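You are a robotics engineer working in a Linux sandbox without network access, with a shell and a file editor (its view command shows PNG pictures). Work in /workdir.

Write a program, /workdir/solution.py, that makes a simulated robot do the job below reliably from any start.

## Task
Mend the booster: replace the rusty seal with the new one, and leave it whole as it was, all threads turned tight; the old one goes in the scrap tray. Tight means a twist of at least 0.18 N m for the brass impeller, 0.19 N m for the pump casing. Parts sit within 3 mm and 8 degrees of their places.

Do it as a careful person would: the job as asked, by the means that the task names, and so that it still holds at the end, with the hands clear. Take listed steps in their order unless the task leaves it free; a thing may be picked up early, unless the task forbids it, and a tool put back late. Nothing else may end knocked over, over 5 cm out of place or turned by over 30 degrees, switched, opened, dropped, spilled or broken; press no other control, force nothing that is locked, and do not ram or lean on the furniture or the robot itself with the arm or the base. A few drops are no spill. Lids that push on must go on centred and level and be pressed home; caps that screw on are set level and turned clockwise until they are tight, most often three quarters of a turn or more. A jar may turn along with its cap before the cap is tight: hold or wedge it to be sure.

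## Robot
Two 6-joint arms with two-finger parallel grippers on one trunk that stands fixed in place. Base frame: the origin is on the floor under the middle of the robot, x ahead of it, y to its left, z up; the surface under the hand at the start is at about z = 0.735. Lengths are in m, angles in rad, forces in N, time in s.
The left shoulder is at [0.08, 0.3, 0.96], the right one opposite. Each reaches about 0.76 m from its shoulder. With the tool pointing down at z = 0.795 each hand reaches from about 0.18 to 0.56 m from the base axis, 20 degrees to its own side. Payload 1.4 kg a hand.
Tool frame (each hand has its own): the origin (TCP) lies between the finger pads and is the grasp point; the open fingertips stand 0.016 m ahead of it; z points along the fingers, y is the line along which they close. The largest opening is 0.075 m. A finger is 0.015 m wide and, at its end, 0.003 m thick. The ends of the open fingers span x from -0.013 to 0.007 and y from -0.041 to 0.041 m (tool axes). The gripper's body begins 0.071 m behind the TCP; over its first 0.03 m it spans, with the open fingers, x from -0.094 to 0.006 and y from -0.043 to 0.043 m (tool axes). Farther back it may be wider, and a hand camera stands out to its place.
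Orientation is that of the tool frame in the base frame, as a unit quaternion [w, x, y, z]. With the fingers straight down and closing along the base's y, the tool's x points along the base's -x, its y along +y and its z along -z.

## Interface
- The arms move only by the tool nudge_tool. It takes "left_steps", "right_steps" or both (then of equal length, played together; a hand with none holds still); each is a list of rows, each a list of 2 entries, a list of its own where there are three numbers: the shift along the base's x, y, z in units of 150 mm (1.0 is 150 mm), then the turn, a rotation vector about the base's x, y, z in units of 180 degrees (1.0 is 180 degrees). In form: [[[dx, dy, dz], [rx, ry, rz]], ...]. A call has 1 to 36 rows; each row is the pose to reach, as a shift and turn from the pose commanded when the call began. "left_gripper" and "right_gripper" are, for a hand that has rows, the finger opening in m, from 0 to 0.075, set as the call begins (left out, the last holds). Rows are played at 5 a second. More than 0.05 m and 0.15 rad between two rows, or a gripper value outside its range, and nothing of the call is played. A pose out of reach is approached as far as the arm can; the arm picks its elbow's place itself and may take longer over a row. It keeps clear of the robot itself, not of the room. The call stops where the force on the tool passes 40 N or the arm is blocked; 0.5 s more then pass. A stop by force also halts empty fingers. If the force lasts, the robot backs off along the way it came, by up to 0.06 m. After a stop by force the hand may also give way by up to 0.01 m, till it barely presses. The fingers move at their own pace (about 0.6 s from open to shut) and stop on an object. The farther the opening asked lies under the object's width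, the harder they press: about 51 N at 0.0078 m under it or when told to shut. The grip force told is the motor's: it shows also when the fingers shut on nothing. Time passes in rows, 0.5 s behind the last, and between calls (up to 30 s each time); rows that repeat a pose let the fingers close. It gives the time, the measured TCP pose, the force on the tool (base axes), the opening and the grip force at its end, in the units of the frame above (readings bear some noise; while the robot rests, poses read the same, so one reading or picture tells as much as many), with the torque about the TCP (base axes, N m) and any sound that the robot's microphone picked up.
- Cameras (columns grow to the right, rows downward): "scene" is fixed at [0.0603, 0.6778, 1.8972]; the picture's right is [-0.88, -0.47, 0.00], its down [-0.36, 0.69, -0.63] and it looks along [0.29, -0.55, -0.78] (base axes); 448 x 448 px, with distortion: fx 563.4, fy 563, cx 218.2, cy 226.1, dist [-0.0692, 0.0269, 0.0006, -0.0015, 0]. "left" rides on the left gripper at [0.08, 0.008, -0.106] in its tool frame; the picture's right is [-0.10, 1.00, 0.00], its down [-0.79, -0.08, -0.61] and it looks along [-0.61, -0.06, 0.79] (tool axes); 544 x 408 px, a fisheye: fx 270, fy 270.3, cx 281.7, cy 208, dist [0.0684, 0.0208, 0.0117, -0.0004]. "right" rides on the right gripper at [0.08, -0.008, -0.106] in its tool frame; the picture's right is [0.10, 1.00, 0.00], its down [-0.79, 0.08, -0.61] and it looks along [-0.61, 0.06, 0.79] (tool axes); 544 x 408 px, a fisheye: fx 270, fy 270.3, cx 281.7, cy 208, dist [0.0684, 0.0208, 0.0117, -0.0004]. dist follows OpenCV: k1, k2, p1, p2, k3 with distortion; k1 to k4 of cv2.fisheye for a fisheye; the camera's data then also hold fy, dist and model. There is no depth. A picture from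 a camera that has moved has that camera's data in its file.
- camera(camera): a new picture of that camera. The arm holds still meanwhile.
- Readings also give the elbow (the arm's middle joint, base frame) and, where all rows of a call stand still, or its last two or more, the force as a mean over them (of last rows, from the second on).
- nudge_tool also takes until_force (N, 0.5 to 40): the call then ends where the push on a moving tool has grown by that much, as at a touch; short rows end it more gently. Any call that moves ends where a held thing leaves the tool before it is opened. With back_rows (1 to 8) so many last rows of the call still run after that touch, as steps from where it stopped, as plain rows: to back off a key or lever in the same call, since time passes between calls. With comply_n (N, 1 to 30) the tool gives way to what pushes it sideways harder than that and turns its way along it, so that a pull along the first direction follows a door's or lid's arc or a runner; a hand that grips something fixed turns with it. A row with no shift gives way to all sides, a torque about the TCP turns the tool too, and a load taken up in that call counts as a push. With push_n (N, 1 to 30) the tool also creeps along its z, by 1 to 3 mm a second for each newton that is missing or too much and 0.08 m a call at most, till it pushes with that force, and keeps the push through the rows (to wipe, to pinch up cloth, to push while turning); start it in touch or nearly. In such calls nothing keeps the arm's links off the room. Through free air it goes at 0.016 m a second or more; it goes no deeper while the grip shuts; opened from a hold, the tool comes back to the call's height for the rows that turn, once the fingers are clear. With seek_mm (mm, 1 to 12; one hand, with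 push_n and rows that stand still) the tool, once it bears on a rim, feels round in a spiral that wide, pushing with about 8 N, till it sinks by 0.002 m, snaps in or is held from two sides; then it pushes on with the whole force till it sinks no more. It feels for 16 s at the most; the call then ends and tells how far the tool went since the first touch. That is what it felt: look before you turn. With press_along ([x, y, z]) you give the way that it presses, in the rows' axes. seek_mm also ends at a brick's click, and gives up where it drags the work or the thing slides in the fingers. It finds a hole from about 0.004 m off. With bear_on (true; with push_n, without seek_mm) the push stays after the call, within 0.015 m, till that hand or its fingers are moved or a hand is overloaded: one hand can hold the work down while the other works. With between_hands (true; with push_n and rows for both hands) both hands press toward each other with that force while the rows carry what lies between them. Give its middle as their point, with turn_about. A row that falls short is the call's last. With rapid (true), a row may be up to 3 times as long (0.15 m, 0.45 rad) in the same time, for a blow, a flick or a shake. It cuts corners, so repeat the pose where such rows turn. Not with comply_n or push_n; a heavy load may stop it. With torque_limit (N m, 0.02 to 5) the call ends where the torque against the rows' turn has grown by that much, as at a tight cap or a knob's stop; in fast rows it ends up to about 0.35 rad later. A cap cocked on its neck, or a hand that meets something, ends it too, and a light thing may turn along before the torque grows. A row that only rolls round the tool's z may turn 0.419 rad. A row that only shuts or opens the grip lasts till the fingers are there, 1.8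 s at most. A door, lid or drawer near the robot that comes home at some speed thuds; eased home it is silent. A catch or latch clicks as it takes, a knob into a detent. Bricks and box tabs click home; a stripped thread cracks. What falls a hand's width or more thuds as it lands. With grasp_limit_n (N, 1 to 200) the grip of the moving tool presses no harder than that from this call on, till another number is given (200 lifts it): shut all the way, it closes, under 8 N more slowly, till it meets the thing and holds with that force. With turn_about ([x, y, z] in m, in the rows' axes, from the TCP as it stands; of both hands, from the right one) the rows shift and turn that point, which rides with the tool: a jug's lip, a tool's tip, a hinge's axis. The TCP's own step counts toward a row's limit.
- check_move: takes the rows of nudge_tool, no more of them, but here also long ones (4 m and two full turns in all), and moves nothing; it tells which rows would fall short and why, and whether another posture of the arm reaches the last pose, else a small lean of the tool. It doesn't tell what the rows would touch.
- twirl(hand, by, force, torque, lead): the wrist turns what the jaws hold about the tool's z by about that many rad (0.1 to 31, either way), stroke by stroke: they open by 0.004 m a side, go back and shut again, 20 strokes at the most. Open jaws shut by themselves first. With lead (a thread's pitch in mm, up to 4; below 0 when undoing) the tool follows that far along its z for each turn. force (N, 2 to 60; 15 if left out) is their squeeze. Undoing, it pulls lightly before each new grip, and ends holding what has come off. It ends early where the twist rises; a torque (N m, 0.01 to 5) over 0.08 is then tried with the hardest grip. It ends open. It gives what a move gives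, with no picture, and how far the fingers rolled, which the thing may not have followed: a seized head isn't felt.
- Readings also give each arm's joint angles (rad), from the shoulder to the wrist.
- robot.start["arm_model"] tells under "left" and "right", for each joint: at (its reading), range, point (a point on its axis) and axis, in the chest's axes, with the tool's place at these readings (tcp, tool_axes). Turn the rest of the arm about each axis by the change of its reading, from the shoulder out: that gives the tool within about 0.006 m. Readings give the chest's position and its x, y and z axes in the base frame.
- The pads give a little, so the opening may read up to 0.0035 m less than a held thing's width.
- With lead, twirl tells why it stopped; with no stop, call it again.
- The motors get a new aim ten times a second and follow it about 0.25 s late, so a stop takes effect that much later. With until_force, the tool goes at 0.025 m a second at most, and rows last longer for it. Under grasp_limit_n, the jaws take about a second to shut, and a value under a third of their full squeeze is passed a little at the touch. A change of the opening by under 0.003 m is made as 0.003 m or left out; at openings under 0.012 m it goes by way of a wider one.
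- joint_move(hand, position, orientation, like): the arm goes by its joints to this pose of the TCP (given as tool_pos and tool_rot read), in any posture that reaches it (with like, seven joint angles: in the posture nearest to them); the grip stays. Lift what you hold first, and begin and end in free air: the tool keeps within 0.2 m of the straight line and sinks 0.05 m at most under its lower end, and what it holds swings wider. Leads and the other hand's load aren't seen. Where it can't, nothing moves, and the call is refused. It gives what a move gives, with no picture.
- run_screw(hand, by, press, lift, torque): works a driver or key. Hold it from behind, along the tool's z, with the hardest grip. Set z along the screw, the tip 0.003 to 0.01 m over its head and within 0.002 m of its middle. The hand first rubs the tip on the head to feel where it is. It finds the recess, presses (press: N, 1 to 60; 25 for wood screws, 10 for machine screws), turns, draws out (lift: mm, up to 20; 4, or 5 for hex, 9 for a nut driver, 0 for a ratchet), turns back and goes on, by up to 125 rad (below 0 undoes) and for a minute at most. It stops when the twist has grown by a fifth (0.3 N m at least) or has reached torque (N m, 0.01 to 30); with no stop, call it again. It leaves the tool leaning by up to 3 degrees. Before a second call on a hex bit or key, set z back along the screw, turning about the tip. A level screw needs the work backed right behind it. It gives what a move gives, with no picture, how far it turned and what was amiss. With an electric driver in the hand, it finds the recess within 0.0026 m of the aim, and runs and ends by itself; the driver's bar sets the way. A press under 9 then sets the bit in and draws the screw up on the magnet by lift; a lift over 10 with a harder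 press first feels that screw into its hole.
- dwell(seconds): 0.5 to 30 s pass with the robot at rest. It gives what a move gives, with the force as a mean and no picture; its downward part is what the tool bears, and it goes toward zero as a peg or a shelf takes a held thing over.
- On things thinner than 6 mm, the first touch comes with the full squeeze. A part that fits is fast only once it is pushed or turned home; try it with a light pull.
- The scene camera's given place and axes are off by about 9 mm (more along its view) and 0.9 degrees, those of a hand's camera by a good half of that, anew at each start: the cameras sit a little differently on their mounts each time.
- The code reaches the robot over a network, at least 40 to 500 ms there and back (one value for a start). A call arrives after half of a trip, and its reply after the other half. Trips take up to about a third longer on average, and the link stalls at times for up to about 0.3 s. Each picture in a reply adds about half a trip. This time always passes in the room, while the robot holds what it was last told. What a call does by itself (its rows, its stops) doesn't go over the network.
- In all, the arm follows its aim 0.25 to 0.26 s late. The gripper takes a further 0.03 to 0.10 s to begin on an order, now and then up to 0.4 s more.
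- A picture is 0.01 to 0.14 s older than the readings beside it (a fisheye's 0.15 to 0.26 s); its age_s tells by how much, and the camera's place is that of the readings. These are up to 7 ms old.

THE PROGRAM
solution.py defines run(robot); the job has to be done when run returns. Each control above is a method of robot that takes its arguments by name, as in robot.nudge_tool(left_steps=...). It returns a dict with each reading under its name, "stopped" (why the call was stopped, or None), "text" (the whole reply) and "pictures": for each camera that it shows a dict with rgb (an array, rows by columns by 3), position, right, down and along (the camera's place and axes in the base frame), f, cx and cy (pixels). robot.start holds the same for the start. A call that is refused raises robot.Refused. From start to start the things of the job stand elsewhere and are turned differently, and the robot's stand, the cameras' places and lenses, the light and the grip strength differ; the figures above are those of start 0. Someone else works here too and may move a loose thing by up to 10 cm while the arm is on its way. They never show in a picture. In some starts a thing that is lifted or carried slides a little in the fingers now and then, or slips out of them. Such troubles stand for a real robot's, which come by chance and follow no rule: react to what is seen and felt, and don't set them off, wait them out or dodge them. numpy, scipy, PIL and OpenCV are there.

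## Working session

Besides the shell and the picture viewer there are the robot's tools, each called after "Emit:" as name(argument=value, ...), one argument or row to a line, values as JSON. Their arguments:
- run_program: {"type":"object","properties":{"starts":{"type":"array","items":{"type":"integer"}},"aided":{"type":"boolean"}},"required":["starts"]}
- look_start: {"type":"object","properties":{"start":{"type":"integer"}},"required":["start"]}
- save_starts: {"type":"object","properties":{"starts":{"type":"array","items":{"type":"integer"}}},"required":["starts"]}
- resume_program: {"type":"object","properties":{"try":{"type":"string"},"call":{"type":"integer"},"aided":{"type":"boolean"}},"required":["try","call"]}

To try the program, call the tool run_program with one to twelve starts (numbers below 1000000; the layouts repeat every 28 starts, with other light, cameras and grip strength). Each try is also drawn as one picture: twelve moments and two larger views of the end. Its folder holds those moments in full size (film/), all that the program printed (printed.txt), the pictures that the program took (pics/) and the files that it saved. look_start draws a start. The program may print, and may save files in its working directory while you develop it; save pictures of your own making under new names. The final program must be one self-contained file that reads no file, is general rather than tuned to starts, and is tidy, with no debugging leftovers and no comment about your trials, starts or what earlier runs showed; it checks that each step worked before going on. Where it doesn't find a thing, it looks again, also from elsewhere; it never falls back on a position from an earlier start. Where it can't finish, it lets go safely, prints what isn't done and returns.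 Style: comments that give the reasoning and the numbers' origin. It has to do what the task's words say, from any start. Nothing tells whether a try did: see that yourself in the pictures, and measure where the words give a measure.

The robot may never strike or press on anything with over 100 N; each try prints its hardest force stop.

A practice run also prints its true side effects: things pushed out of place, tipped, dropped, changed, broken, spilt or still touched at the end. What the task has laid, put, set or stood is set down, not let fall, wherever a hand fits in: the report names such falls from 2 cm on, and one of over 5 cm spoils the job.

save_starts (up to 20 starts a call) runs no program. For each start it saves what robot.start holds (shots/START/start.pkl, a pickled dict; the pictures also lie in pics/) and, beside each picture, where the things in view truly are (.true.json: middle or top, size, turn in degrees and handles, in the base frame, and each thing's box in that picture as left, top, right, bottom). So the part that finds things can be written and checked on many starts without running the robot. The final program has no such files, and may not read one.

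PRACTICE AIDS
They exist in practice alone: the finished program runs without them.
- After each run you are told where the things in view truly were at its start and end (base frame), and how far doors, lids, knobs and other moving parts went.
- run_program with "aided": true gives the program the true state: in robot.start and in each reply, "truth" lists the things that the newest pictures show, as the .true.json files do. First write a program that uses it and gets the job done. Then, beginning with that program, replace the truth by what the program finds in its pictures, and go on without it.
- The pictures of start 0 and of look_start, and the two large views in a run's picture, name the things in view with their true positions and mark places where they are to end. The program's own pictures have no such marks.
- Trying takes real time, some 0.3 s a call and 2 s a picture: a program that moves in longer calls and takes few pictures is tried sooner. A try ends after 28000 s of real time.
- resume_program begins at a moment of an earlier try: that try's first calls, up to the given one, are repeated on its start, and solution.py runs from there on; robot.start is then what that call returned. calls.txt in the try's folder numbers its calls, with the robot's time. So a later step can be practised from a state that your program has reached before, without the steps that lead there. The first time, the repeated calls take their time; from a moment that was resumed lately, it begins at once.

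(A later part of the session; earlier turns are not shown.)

```bash
cd /workdir; cat dev/p4_arm.py; cat dev/dbg.py
```

```text
# ---------------------------------------------------------------- one arm

# The middle of the pads' ends in the tool's frame, and how much lower the tilted hand's fingertips reach.
PADS, TIPS = np.array([-0.002, 0, 0.007]), 0.0135


class Trouble(Exception):
    """A step has gone wrong."""


def gap(target, frame):
    """Shift and turn, in the outer frame's axes, that take a pose to the target."""
    return np.r_[target[:3, 3] - frame[:3, 3], rotvec(target[:3, :3] @ frame[:3, :3].T)]


def moved(frame, change):
    return pose(frame[:3, 3] + change[:3], rot(change[3:]) @ frame[:3, :3])


def raised(frame, height):
    return pose(frame[:3, 3] + height * UP, frame[:3, :3])


def grasp_pose(point, yaw, tilt):
    """The tool's pose that has its pads at a point, the fingers pointing down and, by `tilt`, along `yaw`."""
    rotation = rot(UP * yaw) @ rot([0, -tilt, 0]) @ np.diag([-1.0, 1, -1])
    return pose(np.asarray(point) - rotation @ PADS, rotation)


def tilt_of(hold):
    """The hand's tilt at which a part stands upright, from the part's pose in the tool's frame."""
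    return np.arctan2(-hold[0, 2], -hold[2, 2])


class Kinematics:
    """The arm's six joints, as robot.start describes them."""

    def __init__(self, model, chest):
        self.real = real = [k for k, axis in enumerate(model["axis"]) if np.any(axis)]
        self.home, self.limits = np.array(model["at"])[real], np.array(model["range"])[real]
        self.points, self.axes = np.array(model["point"])[real] + chest, unit(np.array(model["axis"])[real])
        self.tool = pose(np.array(model["tcp"]) + chest,
                         Rotation.from_matrix(np.array(model["tool_axes"]).T).as_matrix())

    def forward(self, angles):
        """The tool's pose and its Jacobian."""
        frame, axes, points = np.eye(4), [], []
        for point, axis, angle in zip(self.points, self.axes, angles - self.home):
            axes.append(frame[:3, :3] @ axis)
            points.append(apply(frame, point))
            frame = frame @ about(point, axis * angle)
        frame = frame @ self.tool
        return frame, np.vstack([np.cross(axes, frame[:3, 3] - points).T, np.transpose(axes)])

    def inverse(self, target, angles, offsets=np.zeros(6)):
        """The joint angles nearest to `angles` that reach the target, and by how much they miss it."""
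        for _ in range(40):
            frame, jacobian = self.forward(angles)
            miss = gap(target, frame)
            if np.linalg.norm(miss) < 2e-5:
                break
            step = np.linalg.solve(jacobian.T @ jacobian + 5e-5 * np.eye(6), jacobian.T @ miss)
            angles = np.clip(angles + step * min(1, 0.4 / np.abs(step).max()), *(self.limits.T + offsets))
        return angles, np.linalg.norm(miss)


class Arm:
    """Moves a hand to true poses in the world's frame.

    The readings come from the motors, whose zeros are off by degrees. Every picture that shows the board gives
    the tool's true pose; from these come the joints' offsets, and the newest one corrects what they leave over.
    """

    def __init__(self, robot, name):
        self.robot, self.name, self.side = robot, name, 1 if name == "left" else -1
        self.kinematics = Kinematics(robot.start["arm_model"][name], np.array(robot.start["chest position"]))
        self.take(robot.start)
        self.command = self.read
        self.mount, self.wood = nominal_mount(self.side), np.zeros(3)
        self.offsets, self.shift, self.rest = np.zeros(6), np.zeros(3), np.zeros(6)
        self.fixes = []
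        # What the hand holds, and that part's pose in the tool's frame.
        self.part, self.hold = None, np.eye(4)

    def take(self, reply):
        self.reply = reply
        w, *xyz = reply[self.name + "_tool_rot"]
        self.read = pose(reply[self.name + "_tool_pos"], Rotation.from_quat([*xyz, w]).as_matrix())
        # The joints' readings are rounded; the tool's pose gives them more finely.
        self.angles = self.kinematics.inverse(self.read, np.array(reply[self.name + "_joint angles"])[self.kinematics.real])[0]
        self.twist, self.width = reply[self.name + "_ft_torque"][2], reply[self.name + "_width"]

    def true_pose(self, angles):
        frame = self.kinematics.forward(angles + self.offsets)[0]
        return moved(frame, self.rest + np.r_[self.shift, 0, 0, 0])

    @property
    def tool(self):
        """Where the tool truly is."""
        return self.true_pose(self.angles)

    @property
    def aim(self):
        """Where it would truly be if it followed its command exactly."""
        return self.true_pose(self.kinematics.inverse(self.command, self.angles)[0])

    @property
    def load(self):
        """Where the held part truly is."""
        return self.tool @ self.hold

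    @property
    def shoulder(self):
        return self.kinematics.points[0] + self.shift

    def resting(self, place, yaw, tilt):
        """The held part's pose when it is set down on a place, the hand having this heading and tilt."""
        pitch = tilt_of(self.hold) - tilt
        return self.part.resting(place, rot(UP * yaw) @ rot([0, pitch * (abs(pitch) > 0.1), 0]))

    def radial(self, point):
        """The heading from the shoulder to a point."""
        way = point[:2] - self.shoulder[:2]
        return np.arctan2(way[1], way[0])

    def angles_for(self, target, near):
        angles, miss = self.kinematics.inverse(moved(target, -self.rest - np.r_[self.shift, 0, 0, 0]),
                                               near + self.offsets, self.offsets)
        return angles - self.offsets, miss

    def reaches(self, *targets):
        """Whether the arm gets to all these poses with 3 degrees to spare in every joint.

        Its elbow is straight at 0.24 rad; near there the joints' friction reads as a great force.
        """
        angles = np.r_[self.radial(targets[0][:3, 3]), 0.8, 1.4, 0.6, np.pi / 2, 0]
        for target in targets:
            angles, miss = self.angles_for(target, angles)
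            if miss > 5e-4 or np.abs(angles[:, None] - self.kinematics.limits).min() < 0.05 or angles[2] < 0.65:
                return False
            # By check_move, the robot keeps the fingers and the camera this far from its stand and its shoulder;
            # a centimetre is added for the corrections to a command.
            tool = self.kinematics.forward(angles)[0]
            x, y, z = apply(tool, nominal_mount(self.side)[:3, 3])
            if (tool[0, 3] < 0.225 or np.hypot(max(x - 0.14, 0), max(z - 0.825, 0)) < 0.06
                    or np.hypot(x - 0.06, abs(y) - 0.3) < 0.095):
                return False
        return True

    def learn(self, tool, doubt):
        """Take in a true pose of the tool, known to within `doubt`; None is for an arm that is under strain."""
        if doubt is not None:
            # The joints' offsets explain a pose to about 1.2 mm and 0.3 degrees.
            self.fixes = [fix for fix in self.fixes[-30:] if np.abs(fix[0] - self.angles).max() > 0.04]
            self.fixes += [(self.angles, tool, 1 / np.hypot(doubt, np.repeat([0.0012, 0.005], 3)))]
            # The offsets of the big joints are under a degree, those of the wrist up to five.
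            prior = np.diag(1 / np.array([0.015, 0.015, 0.015, 0.05, 0.05, 0.05, 1, 1, 0.01])**2)
            for _ in range(3):
                information, pull = prior.copy(), -prior @ np.r_[self.offsets, 0, 0, self.shift[2]]
                for angles, seen, weight in self.fixes:
                    frame, jacobian = self.kinematics.forward(angles + self.offsets)
                    slopes = np.hstack([jacobian, np.eye(6)[:, :3]]) * weight[:, None]
                    information += slopes.T @ slopes
                    pull += slopes.T @ ((gap(seen, frame) - np.r_[self.shift, 0, 0, 0]) * weight)
                step = np.linalg.solve(information, pull)
                self.offsets, self.shift = self.offsets + step[:6], self.shift + step[6:]
        self.rest = np.zeros(6)
        self.rest = gap(tool, self.tool)

    def picture(self):
        picture = Picture(self.robot.camera(camera=self.name)["pictures"][self.name])
        picture.tones -= self.wood
        hide_gripper(picture, self.mount, self.width)
        return picture

    def play(self, poses, grip=None, **options):
        """Play true poses as rows; tells why the call was stopped, if it was."""
        angles, commands = self.angles, []
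        for target in poses:
            angles = self.angles_for(target, angles)[0]
            commands.append(self.kinematics.forward(angles)[0])
        return self.send(commands, grip, **options)

    def send(self, commands, grip=None, **options):
        rows, last = [], self.command
        for command in commands:
            change = gap(command, last)
            count = max(1, int(np.ceil(max(np.linalg.norm(change[:3]) / 0.045, np.linalg.norm(change[3:]) / 0.14))))
            rows += [moved(last, change * k / count) for k in range(1, count + 1)]
            last = command
        for first in range(0, len(rows), 36):
            batch = rows[first:first + 36]
            changes = [gap(row, self.command) for row in batch]
            call = {self.name + "_steps": [[(c[:3] / 0.15).tolist(), (c[3:] / np.pi).tolist()] for c in changes]}
            if grip is not None:
                call[self.name + "_gripper"] = float(np.clip(grip, 0, MAX_OPEN))
            try:
                self.take(self.robot.nudge_tool(**call, **options))
            except self.robot.Refused as refusal:
                raise Trouble(f"the robot refuses a move: {refusal}") from refusal
            stop = self.reply["stopped"] or next((key for key in self.reply if "out of reach" in key), None)
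            self.command = self.read if stop else batch[-1]
            if self.part and (self.width < self.part.width - 0.008 or "left the tool" in (stop or "")):
                part, self.part, self.hold = self.part, None, np.eye(4)
                part.on_pump = False
                raise Trouble(f"the {part.name} slips out of the fingers")
            if stop:
                return stop
        return None

    def go(self, *targets, step=0.025, grip=None):
        """Move in straight lines through free air."""
        rows = [self.aim]
        for target in targets:
            start = rows[-1]
            change = gap(target, start)
            count = max(1, int(np.ceil(max(np.linalg.norm(change[:3]) / step, np.linalg.norm(change[3:]) / 0.1))))
            rows += [moved(start, change * k / count) for k in range(1, count + 1)]
        stop = self.play(rows[1:] + rows[-1:], grip)
        if stop:
            raise Trouble(f"the {self.name} arm was stopped on its way: {stop}")

    def shut(self, part, slack):
        """Grip a part; tells whether something of its width, or up to `slack` wider, is between the pads."""
        self.send([self.command] * 7, 0, grasp_limit_n=part.squeeze)
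        return -0.003 < self.width - part.width < slack

    def relax(self):
        """Take the strain out of the arm, so that it doesn't spring away when the fingers open."""
        self.send([self.read] * 2)

    def let_go(self, width):
        self.part, self.hold = None, np.eye(4)
        self.send([self.command] * 3, width)

    def steer(self, change):
        """The command's pose after a change of the held part's pose, or of the empty tool's."""
        return moved(self.aim @ self.hold, change) @ inv(self.hold)

    def settle(self, target, tolerance):
        """Bring the held part, or the empty tool, to a pose in free air.

        Friction lets the joints rest up to 4 mm short of their aim; a fading wiggle shakes that out.
        """
        for _ in range(3):
            miss = gap(target, self.load)
            if np.linalg.norm(miss[:2]) < tolerance and abs(miss[2]) < 0.0025:
                break
            wiggle = np.r_[0.6 * np.cross(UP, heading(self.radial(target[:3, 3]))) + UP, 0, 0, 0]
            self.play([self.steer(miss + 0.001 * size * wiggle) for size in (5, 5, -4, -4, 3, 3, -2, -2, 1, 1, 0, 0)])

    def lower(self, target, step, tolerance=np.inf, guided=False):
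        """Bring the held part, or the empty tool, straight down to a pose; False if it comes to bear before.

        Each step makes up for the sideways miss that the readings show, and waits if that is over `tolerance`.
        The arm is a spring of 1 N a millimetre, so it bears lightly once it trails 3 mm more than it did in free air.
        High above the target, where no touch is due, friction is given more room.
        """
        lags, waits = [], 0
        gain = np.zeros(6) if guided else np.array([0.8, 0.8, 0, 0.4, 0.4, 0.4])
        for _ in range(60):
            height, miss = self.load[2, 3], gap(target, self.load)
            if miss[2] > -0.001:
                return True
            bearing = max(lags + [0.003]) + 0.003 if miss[2] > -0.0065 else max(lags + [0.005]) + 0.005
            if height - (self.aim @ self.hold)[2, 3] > bearing:
                return False
            waits = waits + 1 if np.linalg.norm(miss[:2]) > tolerance else 0
            drop = 0 if 0 < waits < 4 else min(step, max(-miss[2], 0.002))
            if self.play([self.steer(gain * miss - np.r_[0, 0, drop, 0, 0, 0])] * 2):
                return False
            if drop and height - self.load[2, 3] > 0.6 * drop:
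                lags.append(self.load[2, 3] - (self.aim @ self.hold)[2, 3])
        return False
import pickle, traceback, time as _time
np.set_printoptions(suppress=True,linewidth=250,precision=4)
_LOG=[]; _REP=[]; _T={}; _S=dict(calls=0,t=0,pics=0,depth=0)
_NAMES={'casing':'pump casing','diffuser':'white diffuser','impeller':'brass impeller','rusty seal':'rusty seal','new seal':'new seal'}
def mm(v): return '['+' '.join(f'{x*1000:.1f}' for x in np.ravel(v))+']'
def dg(v): return '['+' '.join(f'{np.degrees(x):.1f}' for x in np.ravel(v))+']'
def log(*a): _LOG.append(f"{_S['calls']:4d} {_S['t']:6.1f} "+'  '*_S['depth']+' '.join(str(x) for x in a))
class _Proxy:
    def __init__(s,r): s.r=r; s.Refused=getattr(r,'Refused',KeyError); s.start=r.start; s.note(s.keep(r.start))
    def note(s,rep):
        _S['t']=rep.get('t',_S['t'])
        for t in rep.get('truth',[]) or []:
            if 'centre' in t: _T[t['name']]=t
        for k,v in rep.items():
            if 'sound' in k or 'hear' in k or 'microphone' in k: log('SOUND',k,v)
        if rep.get('stopped'): log('STOP',rep['stopped'][:110])
        for k in rep:
            if 'out of reach' in k: log('REACH',k,rep[k])
        return rep
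    def keep(s,rep):
        r=dict(rep); r['pictures']={c:{k:v for k,v in p.items() if k!='rgb'} for c,p in (rep.get('pictures') or {}).items()}; _REP.append(r); return rep
    def nudge_tool(s,**k): _S['calls']+=1; return s.note(s.keep(s.r.nudge_tool(**k)))
    def camera(s,**k): _S['calls']+=1; _S['pics']+=1; return s.note(s.keep(s.r.camera(**k)))
def _truth(part,frame):
    t=_T.get(_NAMES[part.name]); b=_T.get('seal repair kit board')
    if not t or not b or frame is None: return ''
    c=np.array(t['centre'])-np.r_[b['centre'][:2],0]
    return f"err {mm(apply(frame,UP*part.height/2)-c)} ttilt {t['tilt']} tyaw {t['yaw']}"
def _wrap(cls,name,after=None,before=None):
    f=getattr(cls,name)
    def g(self,*a,**k):
        pre=before(self,*a,**k) if before else None
        _S['depth']+=1
        try: r=f(self,*a,**k)
        finally: _S['depth']-=1
        if after: after(self,r,pre,*a,**k)
        return r
    setattr(cls,name,g)
def _look(j,r,pre,arm,**k):
    f=j.fit; s=gap(arm.tool,pre)
    log('look',arm.name[0],mm(apply(arm.tool,PADS)),f'y{np.degrees(yaw_of(arm.tool)):.0f} sh {f.share():.2f}/{f.count()} sur',mm(s[:3]),dg(s[3:]),'pump',mm(j.pump[:2,3]),dg(yaw_of(j.pump)),
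        *(['| LOAD',mm(arm.load[:3,3]),dg(arm.load[:2,2]),f'sh {j.load_fit.share():.2f} c {j.load_fit.colour:.2f} hold',mm(arm.hold[:3,3]),_truth(arm.part,arm.load)] if arm.part else []))
_wrap(Job,'look',_look,lambda j,arm,**k:arm.tool)
def _pf(j): return '' if j.part_fit is None else f'sh {j.part_fit.share():.2f} c {j.part_fit.colour:.2f}'
def _pose(part): return ['ON PUMP'] if part.on_pump else [mm(apply(part.frame,part.middle)),'lean',dg(lean(part.frame)),dg(np.arctan2(part.frame[1,2],part.frame[0,2])),_truth(part,part.frame)] if part.frame is not None else ['NONE']
_wrap(Job,'follow',lambda j,r,pre,p,part:log('loose',part.name,*_pose(part),_pf(j)))
_wrap(Job,'sightings',lambda j,r,pre,p,part:log('sight',' '.join(f'{mm(apply(F,part.middle)//.001*.001).replace(".0","")}L{np.degrees(lean(F)):.0f} {f.share():.2f}/{f.quality:.2f}{o:+.2f}' for F,f,o in r)))
_wrap(Job,'find_part',lambda j,r,pre,part,*a:log('FOUND',part.name,*_pose(part),f'{j.confirmed[1][0]:.2f} views {len(j.confirmed[0][0][2])}'))
_wrap(Job,'height_on_pump',lambda j,r,pre,p,part:log('on_pump',part.name,_pf(j),*([mm(r-part.seat),_truth(part,pose(j.on_axis(r)))] if r else ['NONE'])))
_wrap(Job,'see_tray',lambda j,r,pre,p:log('tray',r,j.tray,_T.get('scrap tray',{}).get('centre')))
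_wrap(Job,'get_bearings',lambda j,r,pre,arm:log('bearings',arm.name,'shift',mm(arm.shift),'off',dg(arm.offsets),'wood',arm.wood,_T.get('seal repair kit board',{}).get('centre')))
_wrap(Job,'choose_worker',lambda j,r,pre:log('worker',j.worker.name,dg(j.tilt),dg(j.window)))
_wrap(Job,'plan_pick',lambda j,r,pre,part:log('plan_pick',r[0].name,dg(r[1:])))
_wrap(Job,'plan_spot',lambda j,r,pre,*a:log('spot',mm(r[0]),dg(r[1:])))
_wrap(Job,'grip',lambda j,r,pre,arm,part,place:log('grip',r,f'w {arm.width}','pads-place',mm(apply(arm.tool,PADS)-place[:3,3])))
_wrap(Job,'swing',lambda j,r,pre,arm,*a,**k:log('swing',dg(a[0]),'undone',dg(arm.part.undone),'lag',dg(wrap(yaw_of(arm.tool)-yaw_of(arm.aim))),'T',arm.twist,'F',arm.reply[arm.name+'_force'],'w',arm.width,_truth(arm.part,arm.load) if arm.part else ''))
_wrap(Job,'comes_free',lambda j,r,pre,arm,*a:log('free',r,mm(arm.tool[2,3]-pre)),lambda j,arm,*a:arm.tool[2,3])
_wrap(Job,'tighten',lambda j,r,pre,arm:log('TIGHT',r,arm.twist))
_wrap(Job,'blocked',lambda j,r,pre,arm,l:log('BLOCKED at',l,mm(arm.load[:3,3])))
_wrap(Arm,'settle',lambda a,r,pre,t,tol:log('settle',_S['calls']-pre,mm(gap(t,a.load)[:3]),dg(gap(t,a.load)[3:])) if _S['calls']>pre else None,lambda *a:_S['calls'])
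def _step(a,r,pre,*x,**k):
    if 'path' in _S: _S['path'].append(a.load[:3,3]-_S['goal'][:3,3])
_wrap(Arm,'play',_step)
def _lb(a,t,*x,**k): _S['path']=[]; _S['goal']=t
_wrap(Arm,'lower',lambda a,r,pre,t,*x,**k:log('lower',r,f'to {t[2,3]*1000:.1f} lag',mm(a.tool[2,3]-a.aim[2,3]),' '.join(mm(p) for p in _S.pop('path')[-9:])),_lb)
def _save(j,name):
    def b(job,*a):
        log('=====',name,*[getattr(x,'name','') for x in a])
    return b
for _n in ('take_off','put_on','pick','insert','screw_on','put_down','lift_out','find_part','withdraw'): _wrap(Job,_n,None,(lambda n:lambda j,*a,**k:log('==',n,*[x if isinstance(x,str) else getattr(x,'name','') for x in a]))(_n))
def _state(j):
    ix=lambda x,l:None if x is None else l.index(x)
    return dict(job={k:v for k,v in vars(j).items() if k in('pump','tray','tilt','window','avoided')},active=ix(j.active,j.arms),worker=ix(j.worker,j.arms),
      arms=[dict({k:v for k,v in vars(a).items() if k not in('robot','part','kinematics','reply')},part=ix(a.part,j.parts)) for a in j.arms],
      parts=[{k:v for k,v in vars(p).items() if k in('frame','on_pump','undone','quality','handled','misses')} for p in j.parts],start=_REP[0])
def _keep(j,*a,**k): pickle.dump(_state(j),open(f"state_{_S['calls']}.pkl",'wb'))
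def _restore(robot,f):
    st=pickle.load(open(f,'rb')); now=robot.start; robot.start=st['start']; j=Job(robot); vars(j).update(st['job']); _REP[0]=st['start']
    j.active=None if st['active'] is None else j.arms[st['active']]; j.worker=j.arms[st['worker']]
    for a,d in zip(j.arms,st['arms']): vars(a).update(d); a.part=None if d['part'] is None else j.parts[d['part']]
    for p,d in zip(j.parts,st['parts']): vars(p).update(d)
    return j
def _where(*a,**k):
    b=_T.get('seal repair kit board')
    if b: log('TRUTH',' | '.join(f"{n} {mm(np.array(_T[m]['centre'])-np.r_[b['centre'][:2],0])} t{_T[m]['tilt']} y{_T[m]['yaw']}" for n,m in _NAMES.items() if m in _T))
def _note(j,t): log('TROUBLE',t); _keep(j); _where()
for _n in ('take_off','put_on'): _wrap(Job,_n,None,_keep)
Job.note=_note
_run=run
def run(robot):
    t0=_time.process_time()
    try: (globals().get('_exp') or _run)(_Proxy(robot))
    except Exception: s=traceback.format_exc(); log(s); print(s[-900:])
    finally:
        _where(); print(_LOG[-1][:300]); log('END'); print('\n'.join([' '.join(l[:4].split()+l[11:260].split()) for l in _LOG[:-2] if any(w in l for w in('TROUBLE','FOUND','BLOCKED','STOP stopped','DROP')) and 'torque grew' not in l and 'left the tool' not in l and 'on purpose' not in l and not ('FOUND' in l and 'lean [0.0]' in l and 'ttilt 0 ' in l)][:16])); pickle.dump(_REP,open('replies.pkl','wb')); open('log.txt','w').write('\n'.join(_LOG)+'\n'); print('calls',_S['calls'],'pics',_S['pics'],'t',_S['t'],'cpu',round(_time.process_time()-t0))
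```

```bash
cd /workdir; cat dev/p1_core.py dev/p2_models.py
```

```text
from contextlib import suppress
from functools import cache, partial
from itertools import chain, product

import numpy as np
import cv2
from scipy.spatial.transform import Rotation

# ---------------------------------------------------------------- geometry

UP = np.array([0.0, 0.0, 1.0])


def rot(vector):
    return cv2.Rodrigues(np.asarray(vector, float))[0]


def rotvec(matrix):
    return Rotation.from_matrix(matrix).as_rotvec()


def pose(position=(0, 0, 0), rotation=np.eye(3)):
    frame = np.eye(4)
    frame[:3, :3], frame[:3, 3] = rotation, position
    return frame


def inv(frame):
    return pose(-frame[:3, :3].T @ frame[:3, 3], frame[:3, :3].T)


def apply(frame, points):
    return np.asarray(points, float) @ frame[:3, :3].T + frame[:3, 3]


def about(pivot, turn, shift=(0, 0, 0)):
    """The rigid motion that turns about a pivot and then shifts."""
    matrix = rot(turn)
    return pose(np.asarray(pivot) - matrix @ pivot + shift, matrix)


def flat_pose(x, y, yaw=0.0, z=0.0):
    return pose([x, y, z], rot(UP * yaw))


def yaw_of(frame):
    """The heading of a frame whose y axis is level: that axis points a quarter turn to the left of it."""
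    return np.arctan2(-frame[0, 1], frame[1, 1])


def lean(frame):
    """The angle between a frame's z axis and the upright."""
    return np.arccos(np.clip(frame[2, 2], -1, 1))


def slant(frame):
    """The angle between a frame's z axis and the plumb line, whichever way up it is."""
    return min(lean(frame), np.pi - lean(frame))


def unit(vectors):
    vectors = np.asarray(vectors, float)
    return vectors / np.maximum(np.linalg.norm(vectors, axis=-1, keepdims=True), 1e-12)


def wrap(angle, period=2 * np.pi):
    return (angle + period / 2) % period - period / 2


def heading(angle):
    return np.stack([np.cos(angle), np.sin(angle), np.zeros_like(angle)], -1)


# ---------------------------------------------------------------- pictures

BRIGHT, WARM, COLOUR = range(3)
BOARD, PLATE, SCREWS, FLANGE, OUTLINE, HOLE, DETAIL = range(7)
GAMMA = 2.2


def contrast(change, channel, sign):
    """How far a change of colour goes the expected way: in brightness, in warmth, or any way at all."""
    red, green, blue = np.moveaxis(change, -1, 0)
    return np.where(channel == COLOUR, np.sqrt((change**2).mean(-1)),
                    sign * np.where(channel == BRIGHT, (red + green + blue) / 3, red - 0.5 * (green + blue)))


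class Picture:
    """A picture with its lens, and the channels in which edges are sought."""

    def __init__(self, data):
        self.data = data
        # A lens blurs light, not grey levels: edges lie true only where the gamma is undone.
        self.light = cv2.GaussianBlur((np.asarray(data["rgb"], np.float32) / 255)**GAMMA, (0, 0), 0.6)
        self.rgb = 255 * self.light**(1 / GAMMA)
        self.height, self.width = self.rgb.shape[:2]
        self.focal = np.array([data["f"], data.get("fy", data["f"])])
        self.centre = np.array([data["cx"], data["cy"]])
        self.given = pose(data["position"], Rotation.from_matrix(
            np.column_stack([data["right"], data["down"], data["along"]])).as_matrix())
        self.hidden = np.zeros((self.height, self.width), np.uint8)
        # Brightness, warmth and redness as logarithms, so that exposure and colour cast only add a constant.
        red, green, blue = np.moveaxis(np.log(self.rgb + 10), -1, 0)
        self.tones = np.stack([(red + green + blue) / 3, red - blue, red - green], -1)

    def project(self, points):
        """Pixels of points given in the camera's frame."""
        k = self.data["dist"]
        x, y, z = np.moveaxis(points, -1, 0)
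        off = np.maximum(np.hypot(x, y), 1e-9)
        angle = np.arctan2(off, z)
        if self.data["model"] == "fisheye":
            a = np.minimum(angle, 1.6)
            radius = a * (1 + k[0] * a**2 + k[1] * a**4 + k[2] * a**6 + k[3] * a**8)
        else:
            a = np.tan(np.minimum(angle, 0.9))
            radius = a * (1 + k[0] * a**2 + k[1] * a**4)
        return np.stack([x, y], -1) * (radius / off)[..., None] * self.focal + self.centre

    def rays(self, pixels):
        """Unit rays in the camera's frame through pixels of a fisheye."""
        plane = (np.asarray(pixels, float) - self.centre) / self.focal
        radius = np.maximum(np.linalg.norm(plane, axis=-1), 1e-9)
        a, k = np.linspace(0, 1.5, 600), self.data["dist"]
        angle = np.interp(radius, a * (1 + k[0] * a**2 + k[1] * a**4 + k[2] * a**6 + k[3] * a**8), a)
        return np.concatenate([plane * (np.sin(angle) / radius)[..., None], np.cos(angle)[..., None]], -1)

    def sample(self, pixels, image=None):
        image = self.rgb if image is None else image
        flat = np.asarray(pixels, np.float32).reshape(-1, 2)
        rows = -(-len(flat) // 1000) or 1
        grid = np.zeros((rows * 1000, 2), np.float32)
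        grid[:len(flat)] = flat
        values = cv2.remap(image, grid.reshape(rows, 1000, 2), None, cv2.INTER_LINEAR,
                           borderMode=cv2.BORDER_REPLICATE)
        return values.reshape(rows * 1000, -1)[:len(flat)].reshape(np.shape(pixels)[:-1] + image.shape[2:])

    def shows(self, pixels, margin=3):
        inside = ((pixels >= margin) & (pixels < np.array([self.width, self.height]) - 1 - margin)).all(-1)
        return inside & (self.sample(pixels, self.hidden) == 0)

    def hide(self, points, margin):
        """Mask the convex outline of points given in the camera's frame."""
        hull = cv2.convexHull(np.round(self.project(points)).astype(np.int32).reshape(-1, 2))
        cv2.fillConvexPoly(self.hidden, hull, 255)
        cv2.polylines(self.hidden, [hull], True, 255, 2 * margin + 1)

    def wood_tone(self):
        """The board's tone, in a picture from above: it makes up the warmest quarter."""
        tones = self.tones[self.hidden == 0]
        return np.median(tones[tones[:, 1] > np.percentile(tones[:, 1], 75)], 0)

    def edge_offsets(self, pixels, normals, channel, sign, reach):
        """How far along each normal the best edge lies, and how strong it is."""
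        steps = np.arange(-reach - 2, reach + 2.01, 0.5)
        across = normals[:, ::-1] * [1, -1]
        line = pixels[:, None] + steps[:, None] * normals[:, None]
        light = sum(self.sample(line + k * across[:, None], self.light) for k in (-1, 0, 1)) / 3
        each = np.arange(len(pixels))

        def slopes(colour):
            slope = ((colour[:, 4:] - colour[:, :-4]) + 2 * (colour[:, 3:-1] - colour[:, 1:-3])) / 4
            return contrast(slope, channel[:, None], sign[:, None])

        strength, linear = slopes(255 * light**(1 / GAMMA)), slopes(light)
        steps = steps[2:-2]
        peak = (strength[:, 1:-1] >= strength[:, :-2]) & (strength[:, 1:-1] > strength[:, 2:])
        merit = np.where(peak, strength[:, 1:-1], 0) * np.exp(-0.5 * (steps[1:-1] / (0.9 * reach))**2)
        best = merit.argmax(1) + 1
        found = np.where(merit.max(1) > 0, strength[each, best], 0)
        near = np.clip(best[:, None] + np.arange(-2, 3), 1, len(steps) - 2)
        best = near[each, linear[each[:, None], near].argmax(1)]
        a, b, c = (linear[each, best + k] for k in (-1, 0, 1))
        fine = np.clip(0.5 * (a - c) / np.minimum(a - 2 * b + c, -1e-9), -0.5, 0.5)
        return steps[best] + 0.5 * fine, found


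class Edges:
    """Points on a body's edges: place, tangent, a direction that leads across the edge, and what is
    expected that way (a channel, and +1 if it rises, -1 if it falls)."""

    def __init__(self):
        self.parts = []

    def add(self, points, tangents, across, channel, sign=1, group=0, weight=1.0):
        shape = np.shape(points)
        self.parts.append([np.asarray(points, float), np.broadcast_to(tangents, shape), np.broadcast_to(across, shape)]
                          + [np.broadcast_to(value, shape[:1]) for value in (channel, sign, group, weight)])

    def line(self, start, end, count, *what, **more):
        share = (np.arange(count)[:, None] + 0.5) / count
        start, end = np.asarray(start, float), np.asarray(end, float)
        self.add(start + share * (end - start), unit(end - start), *what, **more)

    def arrays(self):
        return [np.concatenate(column) for column in zip(*self.parts)]


def edge_pixels(picture, place, edges):
    """The visible edge points with their pixels and the edges' normals in the picture.

    `place(points, group)` takes points to the camera's frame.
    """
    points, tangents, across, channel, sign, group, weight = edges.arrays()
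    pixels, ahead, beside = (picture.project(place(points + 2e-4 * way, group)) for way in (0, tangents, across))
    normals = unit(ahead - pixels)[:, ::-1] * [1, -1]
    normals *= np.sign(((beside - pixels) * normals).sum(1))[:, None]
    seen = picture.shows(pixels)
    return [column[seen] for column in (points, pixels, normals, channel, sign, group, weight)]


class Fit:
    """Pulls a body's edges onto the edges of a picture.

    `frame` is the first guess of the body's pose in the camera's frame, and `model(eye)` gives its edges as seen
    from a place in its own frame. `spread` tells how far the guess may be off: three shifts and three turns about
    `pivot`, in the body's axes; three more entries let the BOARD's edges slide and turn under the rest.
    `reaches` says how many pixels are searched in each round.
    """

    def __init__(self, picture, frame, model, spread, reaches, pivot=(0, 0, 0), start=()):
        self.guess, self.pivot, spread = frame, np.asarray(pivot, float), np.asarray(spread, float)
        count = len(spread)
        x = np.r_[start, np.zeros(count - len(start))]
        self.good, self.group, self.doubt = np.zeros(0), np.zeros(0), spread
        for reach in reaches:
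            edges = model(inv(self.body(x))[:3, 3])
            points, pixels, normals, channel, sign, group, weight = edge_pixels(picture, partial(self.place, x), edges)
            if len(points) < 8:
                break
            offsets, strength = picture.edge_offsets(pixels, normals, channel, sign, reach)
            # The pictures' grain gives slopes of up to 2 grey levels a pixel.
            trust = np.clip((strength - 1.5) / 4, 0, 1)
            nudged = np.stack([self.place(y, points, group) for y in x + 1e-5 * np.eye(count)])
            slopes = (((picture.project(nudged) - pixels) * normals).sum(-1) / 1e-5).T * spread
            step = np.zeros(count)
            for scale in np.geomspace(reach, max(0.25 * reach, 0.45), 5):
                left = offsets - slopes @ step
                weights = weight * trust / (1 + (left / scale)**2)**2 / max(0.25 * reach, 0.6)**2
                information = slopes.T @ (slopes * weights[:, None]) + np.eye(count)
                step = np.linalg.solve(information, slopes.T @ (weights * offsets) - x / spread)
            x = x + step * spread
            self.good, self.group = trust * np.exp(-0.5 * ((offsets - slopes @ step) / 0.8)**2), group
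            self.doubt = np.sqrt(np.diag(np.linalg.inv(information))) * spread
            self.debug = points, pixels, normals, offsets, offsets - slopes @ step, self.good, group  # DEV
        self.x, self.frame = x, self.body(x)
        self.merit = self.good.sum() - 0.5 * ((x / spread)**2).sum()

    def body(self, x):
        return self.guess @ about(self.pivot, x[3:6], x[:3])

    def place(self, x, points, group):
        if len(x) > 6:
            points = np.where((group == BOARD)[:, None], apply(flat_pose(*x[6:]), points), points)
        return apply(self.body(x), points)

    def count(self, *groups):
        """How many points of these groups of edges, or of all, are in view."""
        return np.isin(self.group, groups or self.group).sum()

    def share(self, *groups):
        """The share of them that lies on an edge of the picture."""
        return self.good[np.isin(self.group, groups or self.group)].sum() / max(self.count(*groups), 1)
# ---------------------------------------------------------------- the hand as its camera sees it

MAX_OPEN = 0.075
# Outline of a finger in the tool's frame, its pad at y = 0: the pad's far edge, then the finger's back.
PAD_EDGE = np.array([[0.0049, 0, 0.0166], [-0.0081, 0, 0.0153], [-0.0463, 0, -0.0420]])
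BACK_EDGE = np.array([[0.0070, 0.0022, 0.0159], [0.0088, 0.0061, -0.0144], [0.0106, 0.0173, -0.0461]])


def nominal_mount(side):
    """The camera's pose in the tool's frame; side is +1 for the left hand, -1 for the right."""
    along = unit([-0.6093, -0.0597 * side, 0.7907])
    right = np.array([-0.0975 * side, 0.9952, 0])
    right = unit(right - along * (right @ along))
    return pose([0.0795, 0.0078 * side, -0.106], np.column_stack([right, np.cross(along, right), along]))


def finger_outline(finger, width):
    return [(edge + [0, width / 2, 0]) * [1, finger, 1] for edge in (PAD_EDGE, BACK_EDGE)]


def gripper_edges(side):
    """The open gripper's outline, which is dark against all that lies behind it."""
    edges = Edges()
    for finger in (-1, 1):
        pad, back = finger_outline(finger, MAX_OPEN)
        edges.line(pad[0], pad[1], 4, [0, -finger, 0.3], BRIGHT)
        edges.line(pad[1], 0.1 * pad[1] + 0.9 * pad[2], 22, [0, -finger, 0], BRIGHT)
        edges.line(back[0], back[1], 14, [0, finger, 0], BRIGHT)
        edges.line(back[1], back[2], 16, [0, finger, 0], BRIGHT)
        edges.line((2 * pad[0] + back[0]) / 3, (pad[0] + 2 * back[0]) / 3, 2, UP, BRIGHT)
    edges.line([0.005, 0.008 * side, -0.0621], [0.005, 0.022 * side, -0.0621], 8, UP, BRIGHT)
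    edges.line([0.005, -0.016 * side, -0.0722], [0.005, -0.002 * side, -0.0722], 8, UP, BRIGHT)
    return edges


def fit_mount(picture, side):
    """Fit the open fingers' outline, which tells the camera's true pose on the tool."""
    mount = nominal_mount(side)
    edges = gripper_edges(side)
    fits = [Fit(picture, inv(mount), lambda eye: edges, [0.0035] * 3 + [0.005] * 3, [14, 8, 5, 3, 2, 2],
                mount[:3, 3], [dx, dy, dz, 0, 0, 0])
            for dx, dz in ((0.004, 0.004), (-0.004, -0.004), (0.004, -0.004), (-0.004, 0.004))
            for dy in (-0.005, 0, 0.005)]
    return max(fits, key=lambda fit: fit.merit)


def hide_gripper(picture, mount, width):
    to_camera = inv(mount)
    for finger in (-1, 1):
        pad, back = finger_outline(finger, width)
        root = np.array([[0.011, width / 2 + 0.02, -0.06], [0.011, width / 2, -0.06],
                         [-0.06, width / 2, -0.065]]) * [1, finger, 1]
        picture.hide(apply(to_camera, np.vstack([pad[:2], back[:2], (pad[1] + pad[2]) / 2])), 2)
        picture.hide(apply(to_camera, np.vstack([pad[1:], back[1:], root])), 2)
    body = [[0.008, y, z] for y in np.linspace(-0.06, 0.06, 7) for z in (-0.059, -0.15)]
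    picture.hide(apply(to_camera, body), 2)


# ---------------------------------------------------------------- shapes
# All sizes are measured in pictures of the things. The world's frame is the board's: its origin is on the floor
# under the board's middle. The pump's frame has its origin on the floor under the shaft. A loose part's frame has
# its origin in the middle of its underside and z along its axis.

TABLE_Z, BOARD_Z = 0.735, 0.747
BOARD_HALF = np.array([0.165, 0.44])
PLATE_HALF, PLATE_Z = np.array([0.0599, 0.0648]), 0.7543
MOTOR_Z, COLLAR_Z, SHAFT_Z = 0.79, 0.847, 0.870
# Pieces of a circle about a round thing's axis: all of it; the arc on the wall that faces the eye; its two ends;
# the arc that is outline, on a wall's low or high corner; all of it, if it is in view on the top or the underside.
ALL, NEAR, SIDES, LOW, HIGH, TOP, UNDER = range(7)
GRAZING = 0.15


def clear_of(points, eye, cylinders):
    """Which points the eye sees past upright cylinders (x, y, radius, bottom, top)."""
    seen = np.ones(len(points), bool)
    way = eye - points
    flat = np.maximum((way[:, :2]**2).sum(1), 1e-12)
    rise = np.where(np.abs(way[:, 2]) < 1e-9, 1e-9, way[:, 2])
    for x, y, radius, bottom, top in cylinders:
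        ends = np.sort(np.stack([(bottom - points[:, 2]) / rise, (top - points[:, 2]) / rise]), 0)
        first, last = np.maximum(ends[0], 0), np.minimum(ends[1], 1)
        offset = points[:, :2] - [x, y]
        nearest = np.clip(-(offset * way[:, :2]).sum(1) / flat, first, np.maximum(first, last))
        seen &= (first >= last) | (np.linalg.norm(offset + nearest[:, None] * way[:, :2], axis=1) > radius)
    return seen


def rectangle_sides(half, frame=np.eye(4)):
    corners = apply(frame, np.array([[1, -1, 0], [1, 1, 0], [-1, 1, 0], [-1, -1, 0]]) * [half[0], half[1], 0])
    return [(corners[k], corners[(k + 1) % 4], frame[:3, :3] @ heading(k * np.pi / 2)) for k in range(4)]


def tangent_angle(eye, radius):
    return np.arccos(min(radius / max(np.linalg.norm(eye[:2]), 1e-6), 1))


def add_rim(edges, eye, radius, z, arc, channel, sign, group, hidden_by=(), weight=1.0):
    """A circle about the axis, or an arc of it; `sign` holds outward, and on a wall downward."""
    half, rise = tangent_angle(eye, radius), unit(eye - z * UP)[2]
    if (arc == TOP and rise < GRAZING) or (arc == UNDER and rise > -GRAZING):
        return
    near, far = (-half, half), (half, 2 * np.pi - half)
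    first, last = {NEAR: near, LOW: near if rise > 0 else far, HIGH: far if rise > 0 else near}.get(arc, (0, 2 * np.pi))
    count = max(int((last - first) * np.sqrt(radius) * 70), 1)
    out = heading(np.arctan2(eye[1], eye[0]) + first + (last - first) * (np.arange(count) + 0.5) / count)
    points = radius * out + z * UP
    seen = clear_of(points, eye, [(0, 0, *cylinder) for cylinder in hidden_by])
    across = out * (arc != NEAR) + UP * {NEAR: -1, LOW: -1, HIGH: 1}.get(arc, 0)
    edges.add(points[seen], np.cross(UP, out[seen]), across[seen], channel, sign, group, weight)


def add_sides(edges, eye, radius, bottom, top, channel, sign, group=OUTLINE):
    """The two lines where a cylinder's wall turns away from the eye."""
    for turn in (-1, 1):
        out = heading(np.arctan2(eye[1], eye[0]) + turn * tangent_angle(eye, radius))
        count = int((top - bottom) * np.linalg.norm(unit(eye - top * UP)[:2]) / 0.0016) + 1
        edges.line(radius * out + bottom * UP, radius * out + top * UP, count, out, channel, sign, group)


def bench_edges(eye, board, stack):
    """Edges of the pump's body and of the board, whose pose is given in the pump's frame, if it is given.

    `stack` lists what sits on the pump as cylinders (radius, bottom, top).
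    """
    edges = Edges()
    for start, end, out in [] if board is None else rectangle_sides(BOARD_HALF, board):
        level = UP * (TABLE_Z if (eye - start) @ out > 0 else BOARD_Z)
        edges.line(start + level, end + level, int(np.linalg.norm(end - start) / 0.008), out, WARM, -1, BOARD, 0.5)
    for start, end, out in rectangle_sides(PLATE_HALF):
        level = UP * (BOARD_Z if (eye - start) @ out > 0 else PLATE_Z)
        edges.line(start + level, end + level, 40, out, BRIGHT, 1, PLATE)
    ring = heading(np.arange(10) * np.pi / 5)
    for centre in np.array([[1, 1, 1], [1, -1, 1], [-1, 1, 1], [-1, -1, 1]]) * [0.0493, 0.0543, 0.7577]:
        far = ring[ring @ unit((eye - centre) * [1, 1, 0]) < 0.4]
        edges.add(centre + 0.0032 * far, np.cross(UP, far), far, BRIGHT, -1, SCREWS)
    columns = edges.arrays()
    seen = clear_of(columns[0], eye, [(0, 0, 0.045, 0.753, 0.847), (0.06, 0, 0.016, 0.82, 0.845)]
                    + [(0, 0, radius + 0.003, bottom, top) for radius, bottom, top in stack])
    edges.parts = [[column[seen] for column in columns]]
    add_sides(edges, eye, 0.042, 0.826, 0.837, BRIGHT, 1, FLANGE)
    add_rim(edges, eye, 0.042, 0.8265, NEAR, WARM, -1, FLANGE)
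    # The bright ring round the seal's seat, as far as the collar and the parts leave it in view.
    if all(radius < 0.03 for radius, _, _ in stack) and eye[2] - 0.841 > 0.5 * np.linalg.norm(eye[:2]):
        add_rim(edges, eye, 0.01645, 0.8419, ALL, BRIGHT, -1, DETAIL, [(0.007, 0.84, 0.871), *stack])
    return edges


def bench_guesses(picture, camera, motor, stack):
    """Poses of the camera in the pump's frame that best lay the board's outline on the border of the wood.

    `camera` is its pose by the readings, whose turn may be 7 degrees off; `motor` is the ray on which it sees
    the pump's blue motor. For each turn that is tried, that ray tells where the camera stands.
    """
    points, _, normals, _, _, group, _ = edge_pixels(picture, lambda points, _: apply(inv(camera), points),
                                                     bench_edges(camera[:3, 3], np.eye(4), stack))
    outline = group <= PLATE
    points, normals = points[outline], normals[outline] * np.where(group[outline] == BOARD, 1, -1)[:, None]
    turns = grid([0.12, 0.12, 0.12], 0.02)
    rotations = Rotation.from_rotvec(turns).as_matrix() @ camera[:3, :3]
    rays = rotations @ motor
    eyes = MOTOR_Z * UP + rays * (camera[2, 3] - MOTOR_Z) / rays[:, 2:]
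    pixels = picture.project(np.einsum("kji,knj->kni", rotations, points - eyes[:, None]))
    wood = np.clip(cv2.GaussianBlur(picture.tones[..., 1], (0, 0), 2), -0.5, 0)
    score = ((picture.sample(pixels - 5 * normals, wood) - picture.sample(pixels + 5 * normals, wood))
             * picture.shows(pixels)).sum(1)
    return [pose(eyes[k], rotations[k]) for k in best_apart(score, turns, 0.05, 4)]


def grid(reach, step):
    """Shifts that fill a box of half sizes `reach`."""
    axes = [np.arange(-round(half / step), round(half / step) + 1) * step for half in reach]
    return np.stack(np.meshgrid(*axes), -1).reshape(-1, 3)


def best_apart(score, places, distance, count):
    """The best scores' indices, with no two places nearer than the distance."""
    score, best = np.array(score, float), []
    while len(best) < count and np.isfinite(score).any():
        best.append(score.argmax())
        score[np.linalg.norm(places - places[best[-1]], axis=1) < distance] = -np.inf
    return best
```

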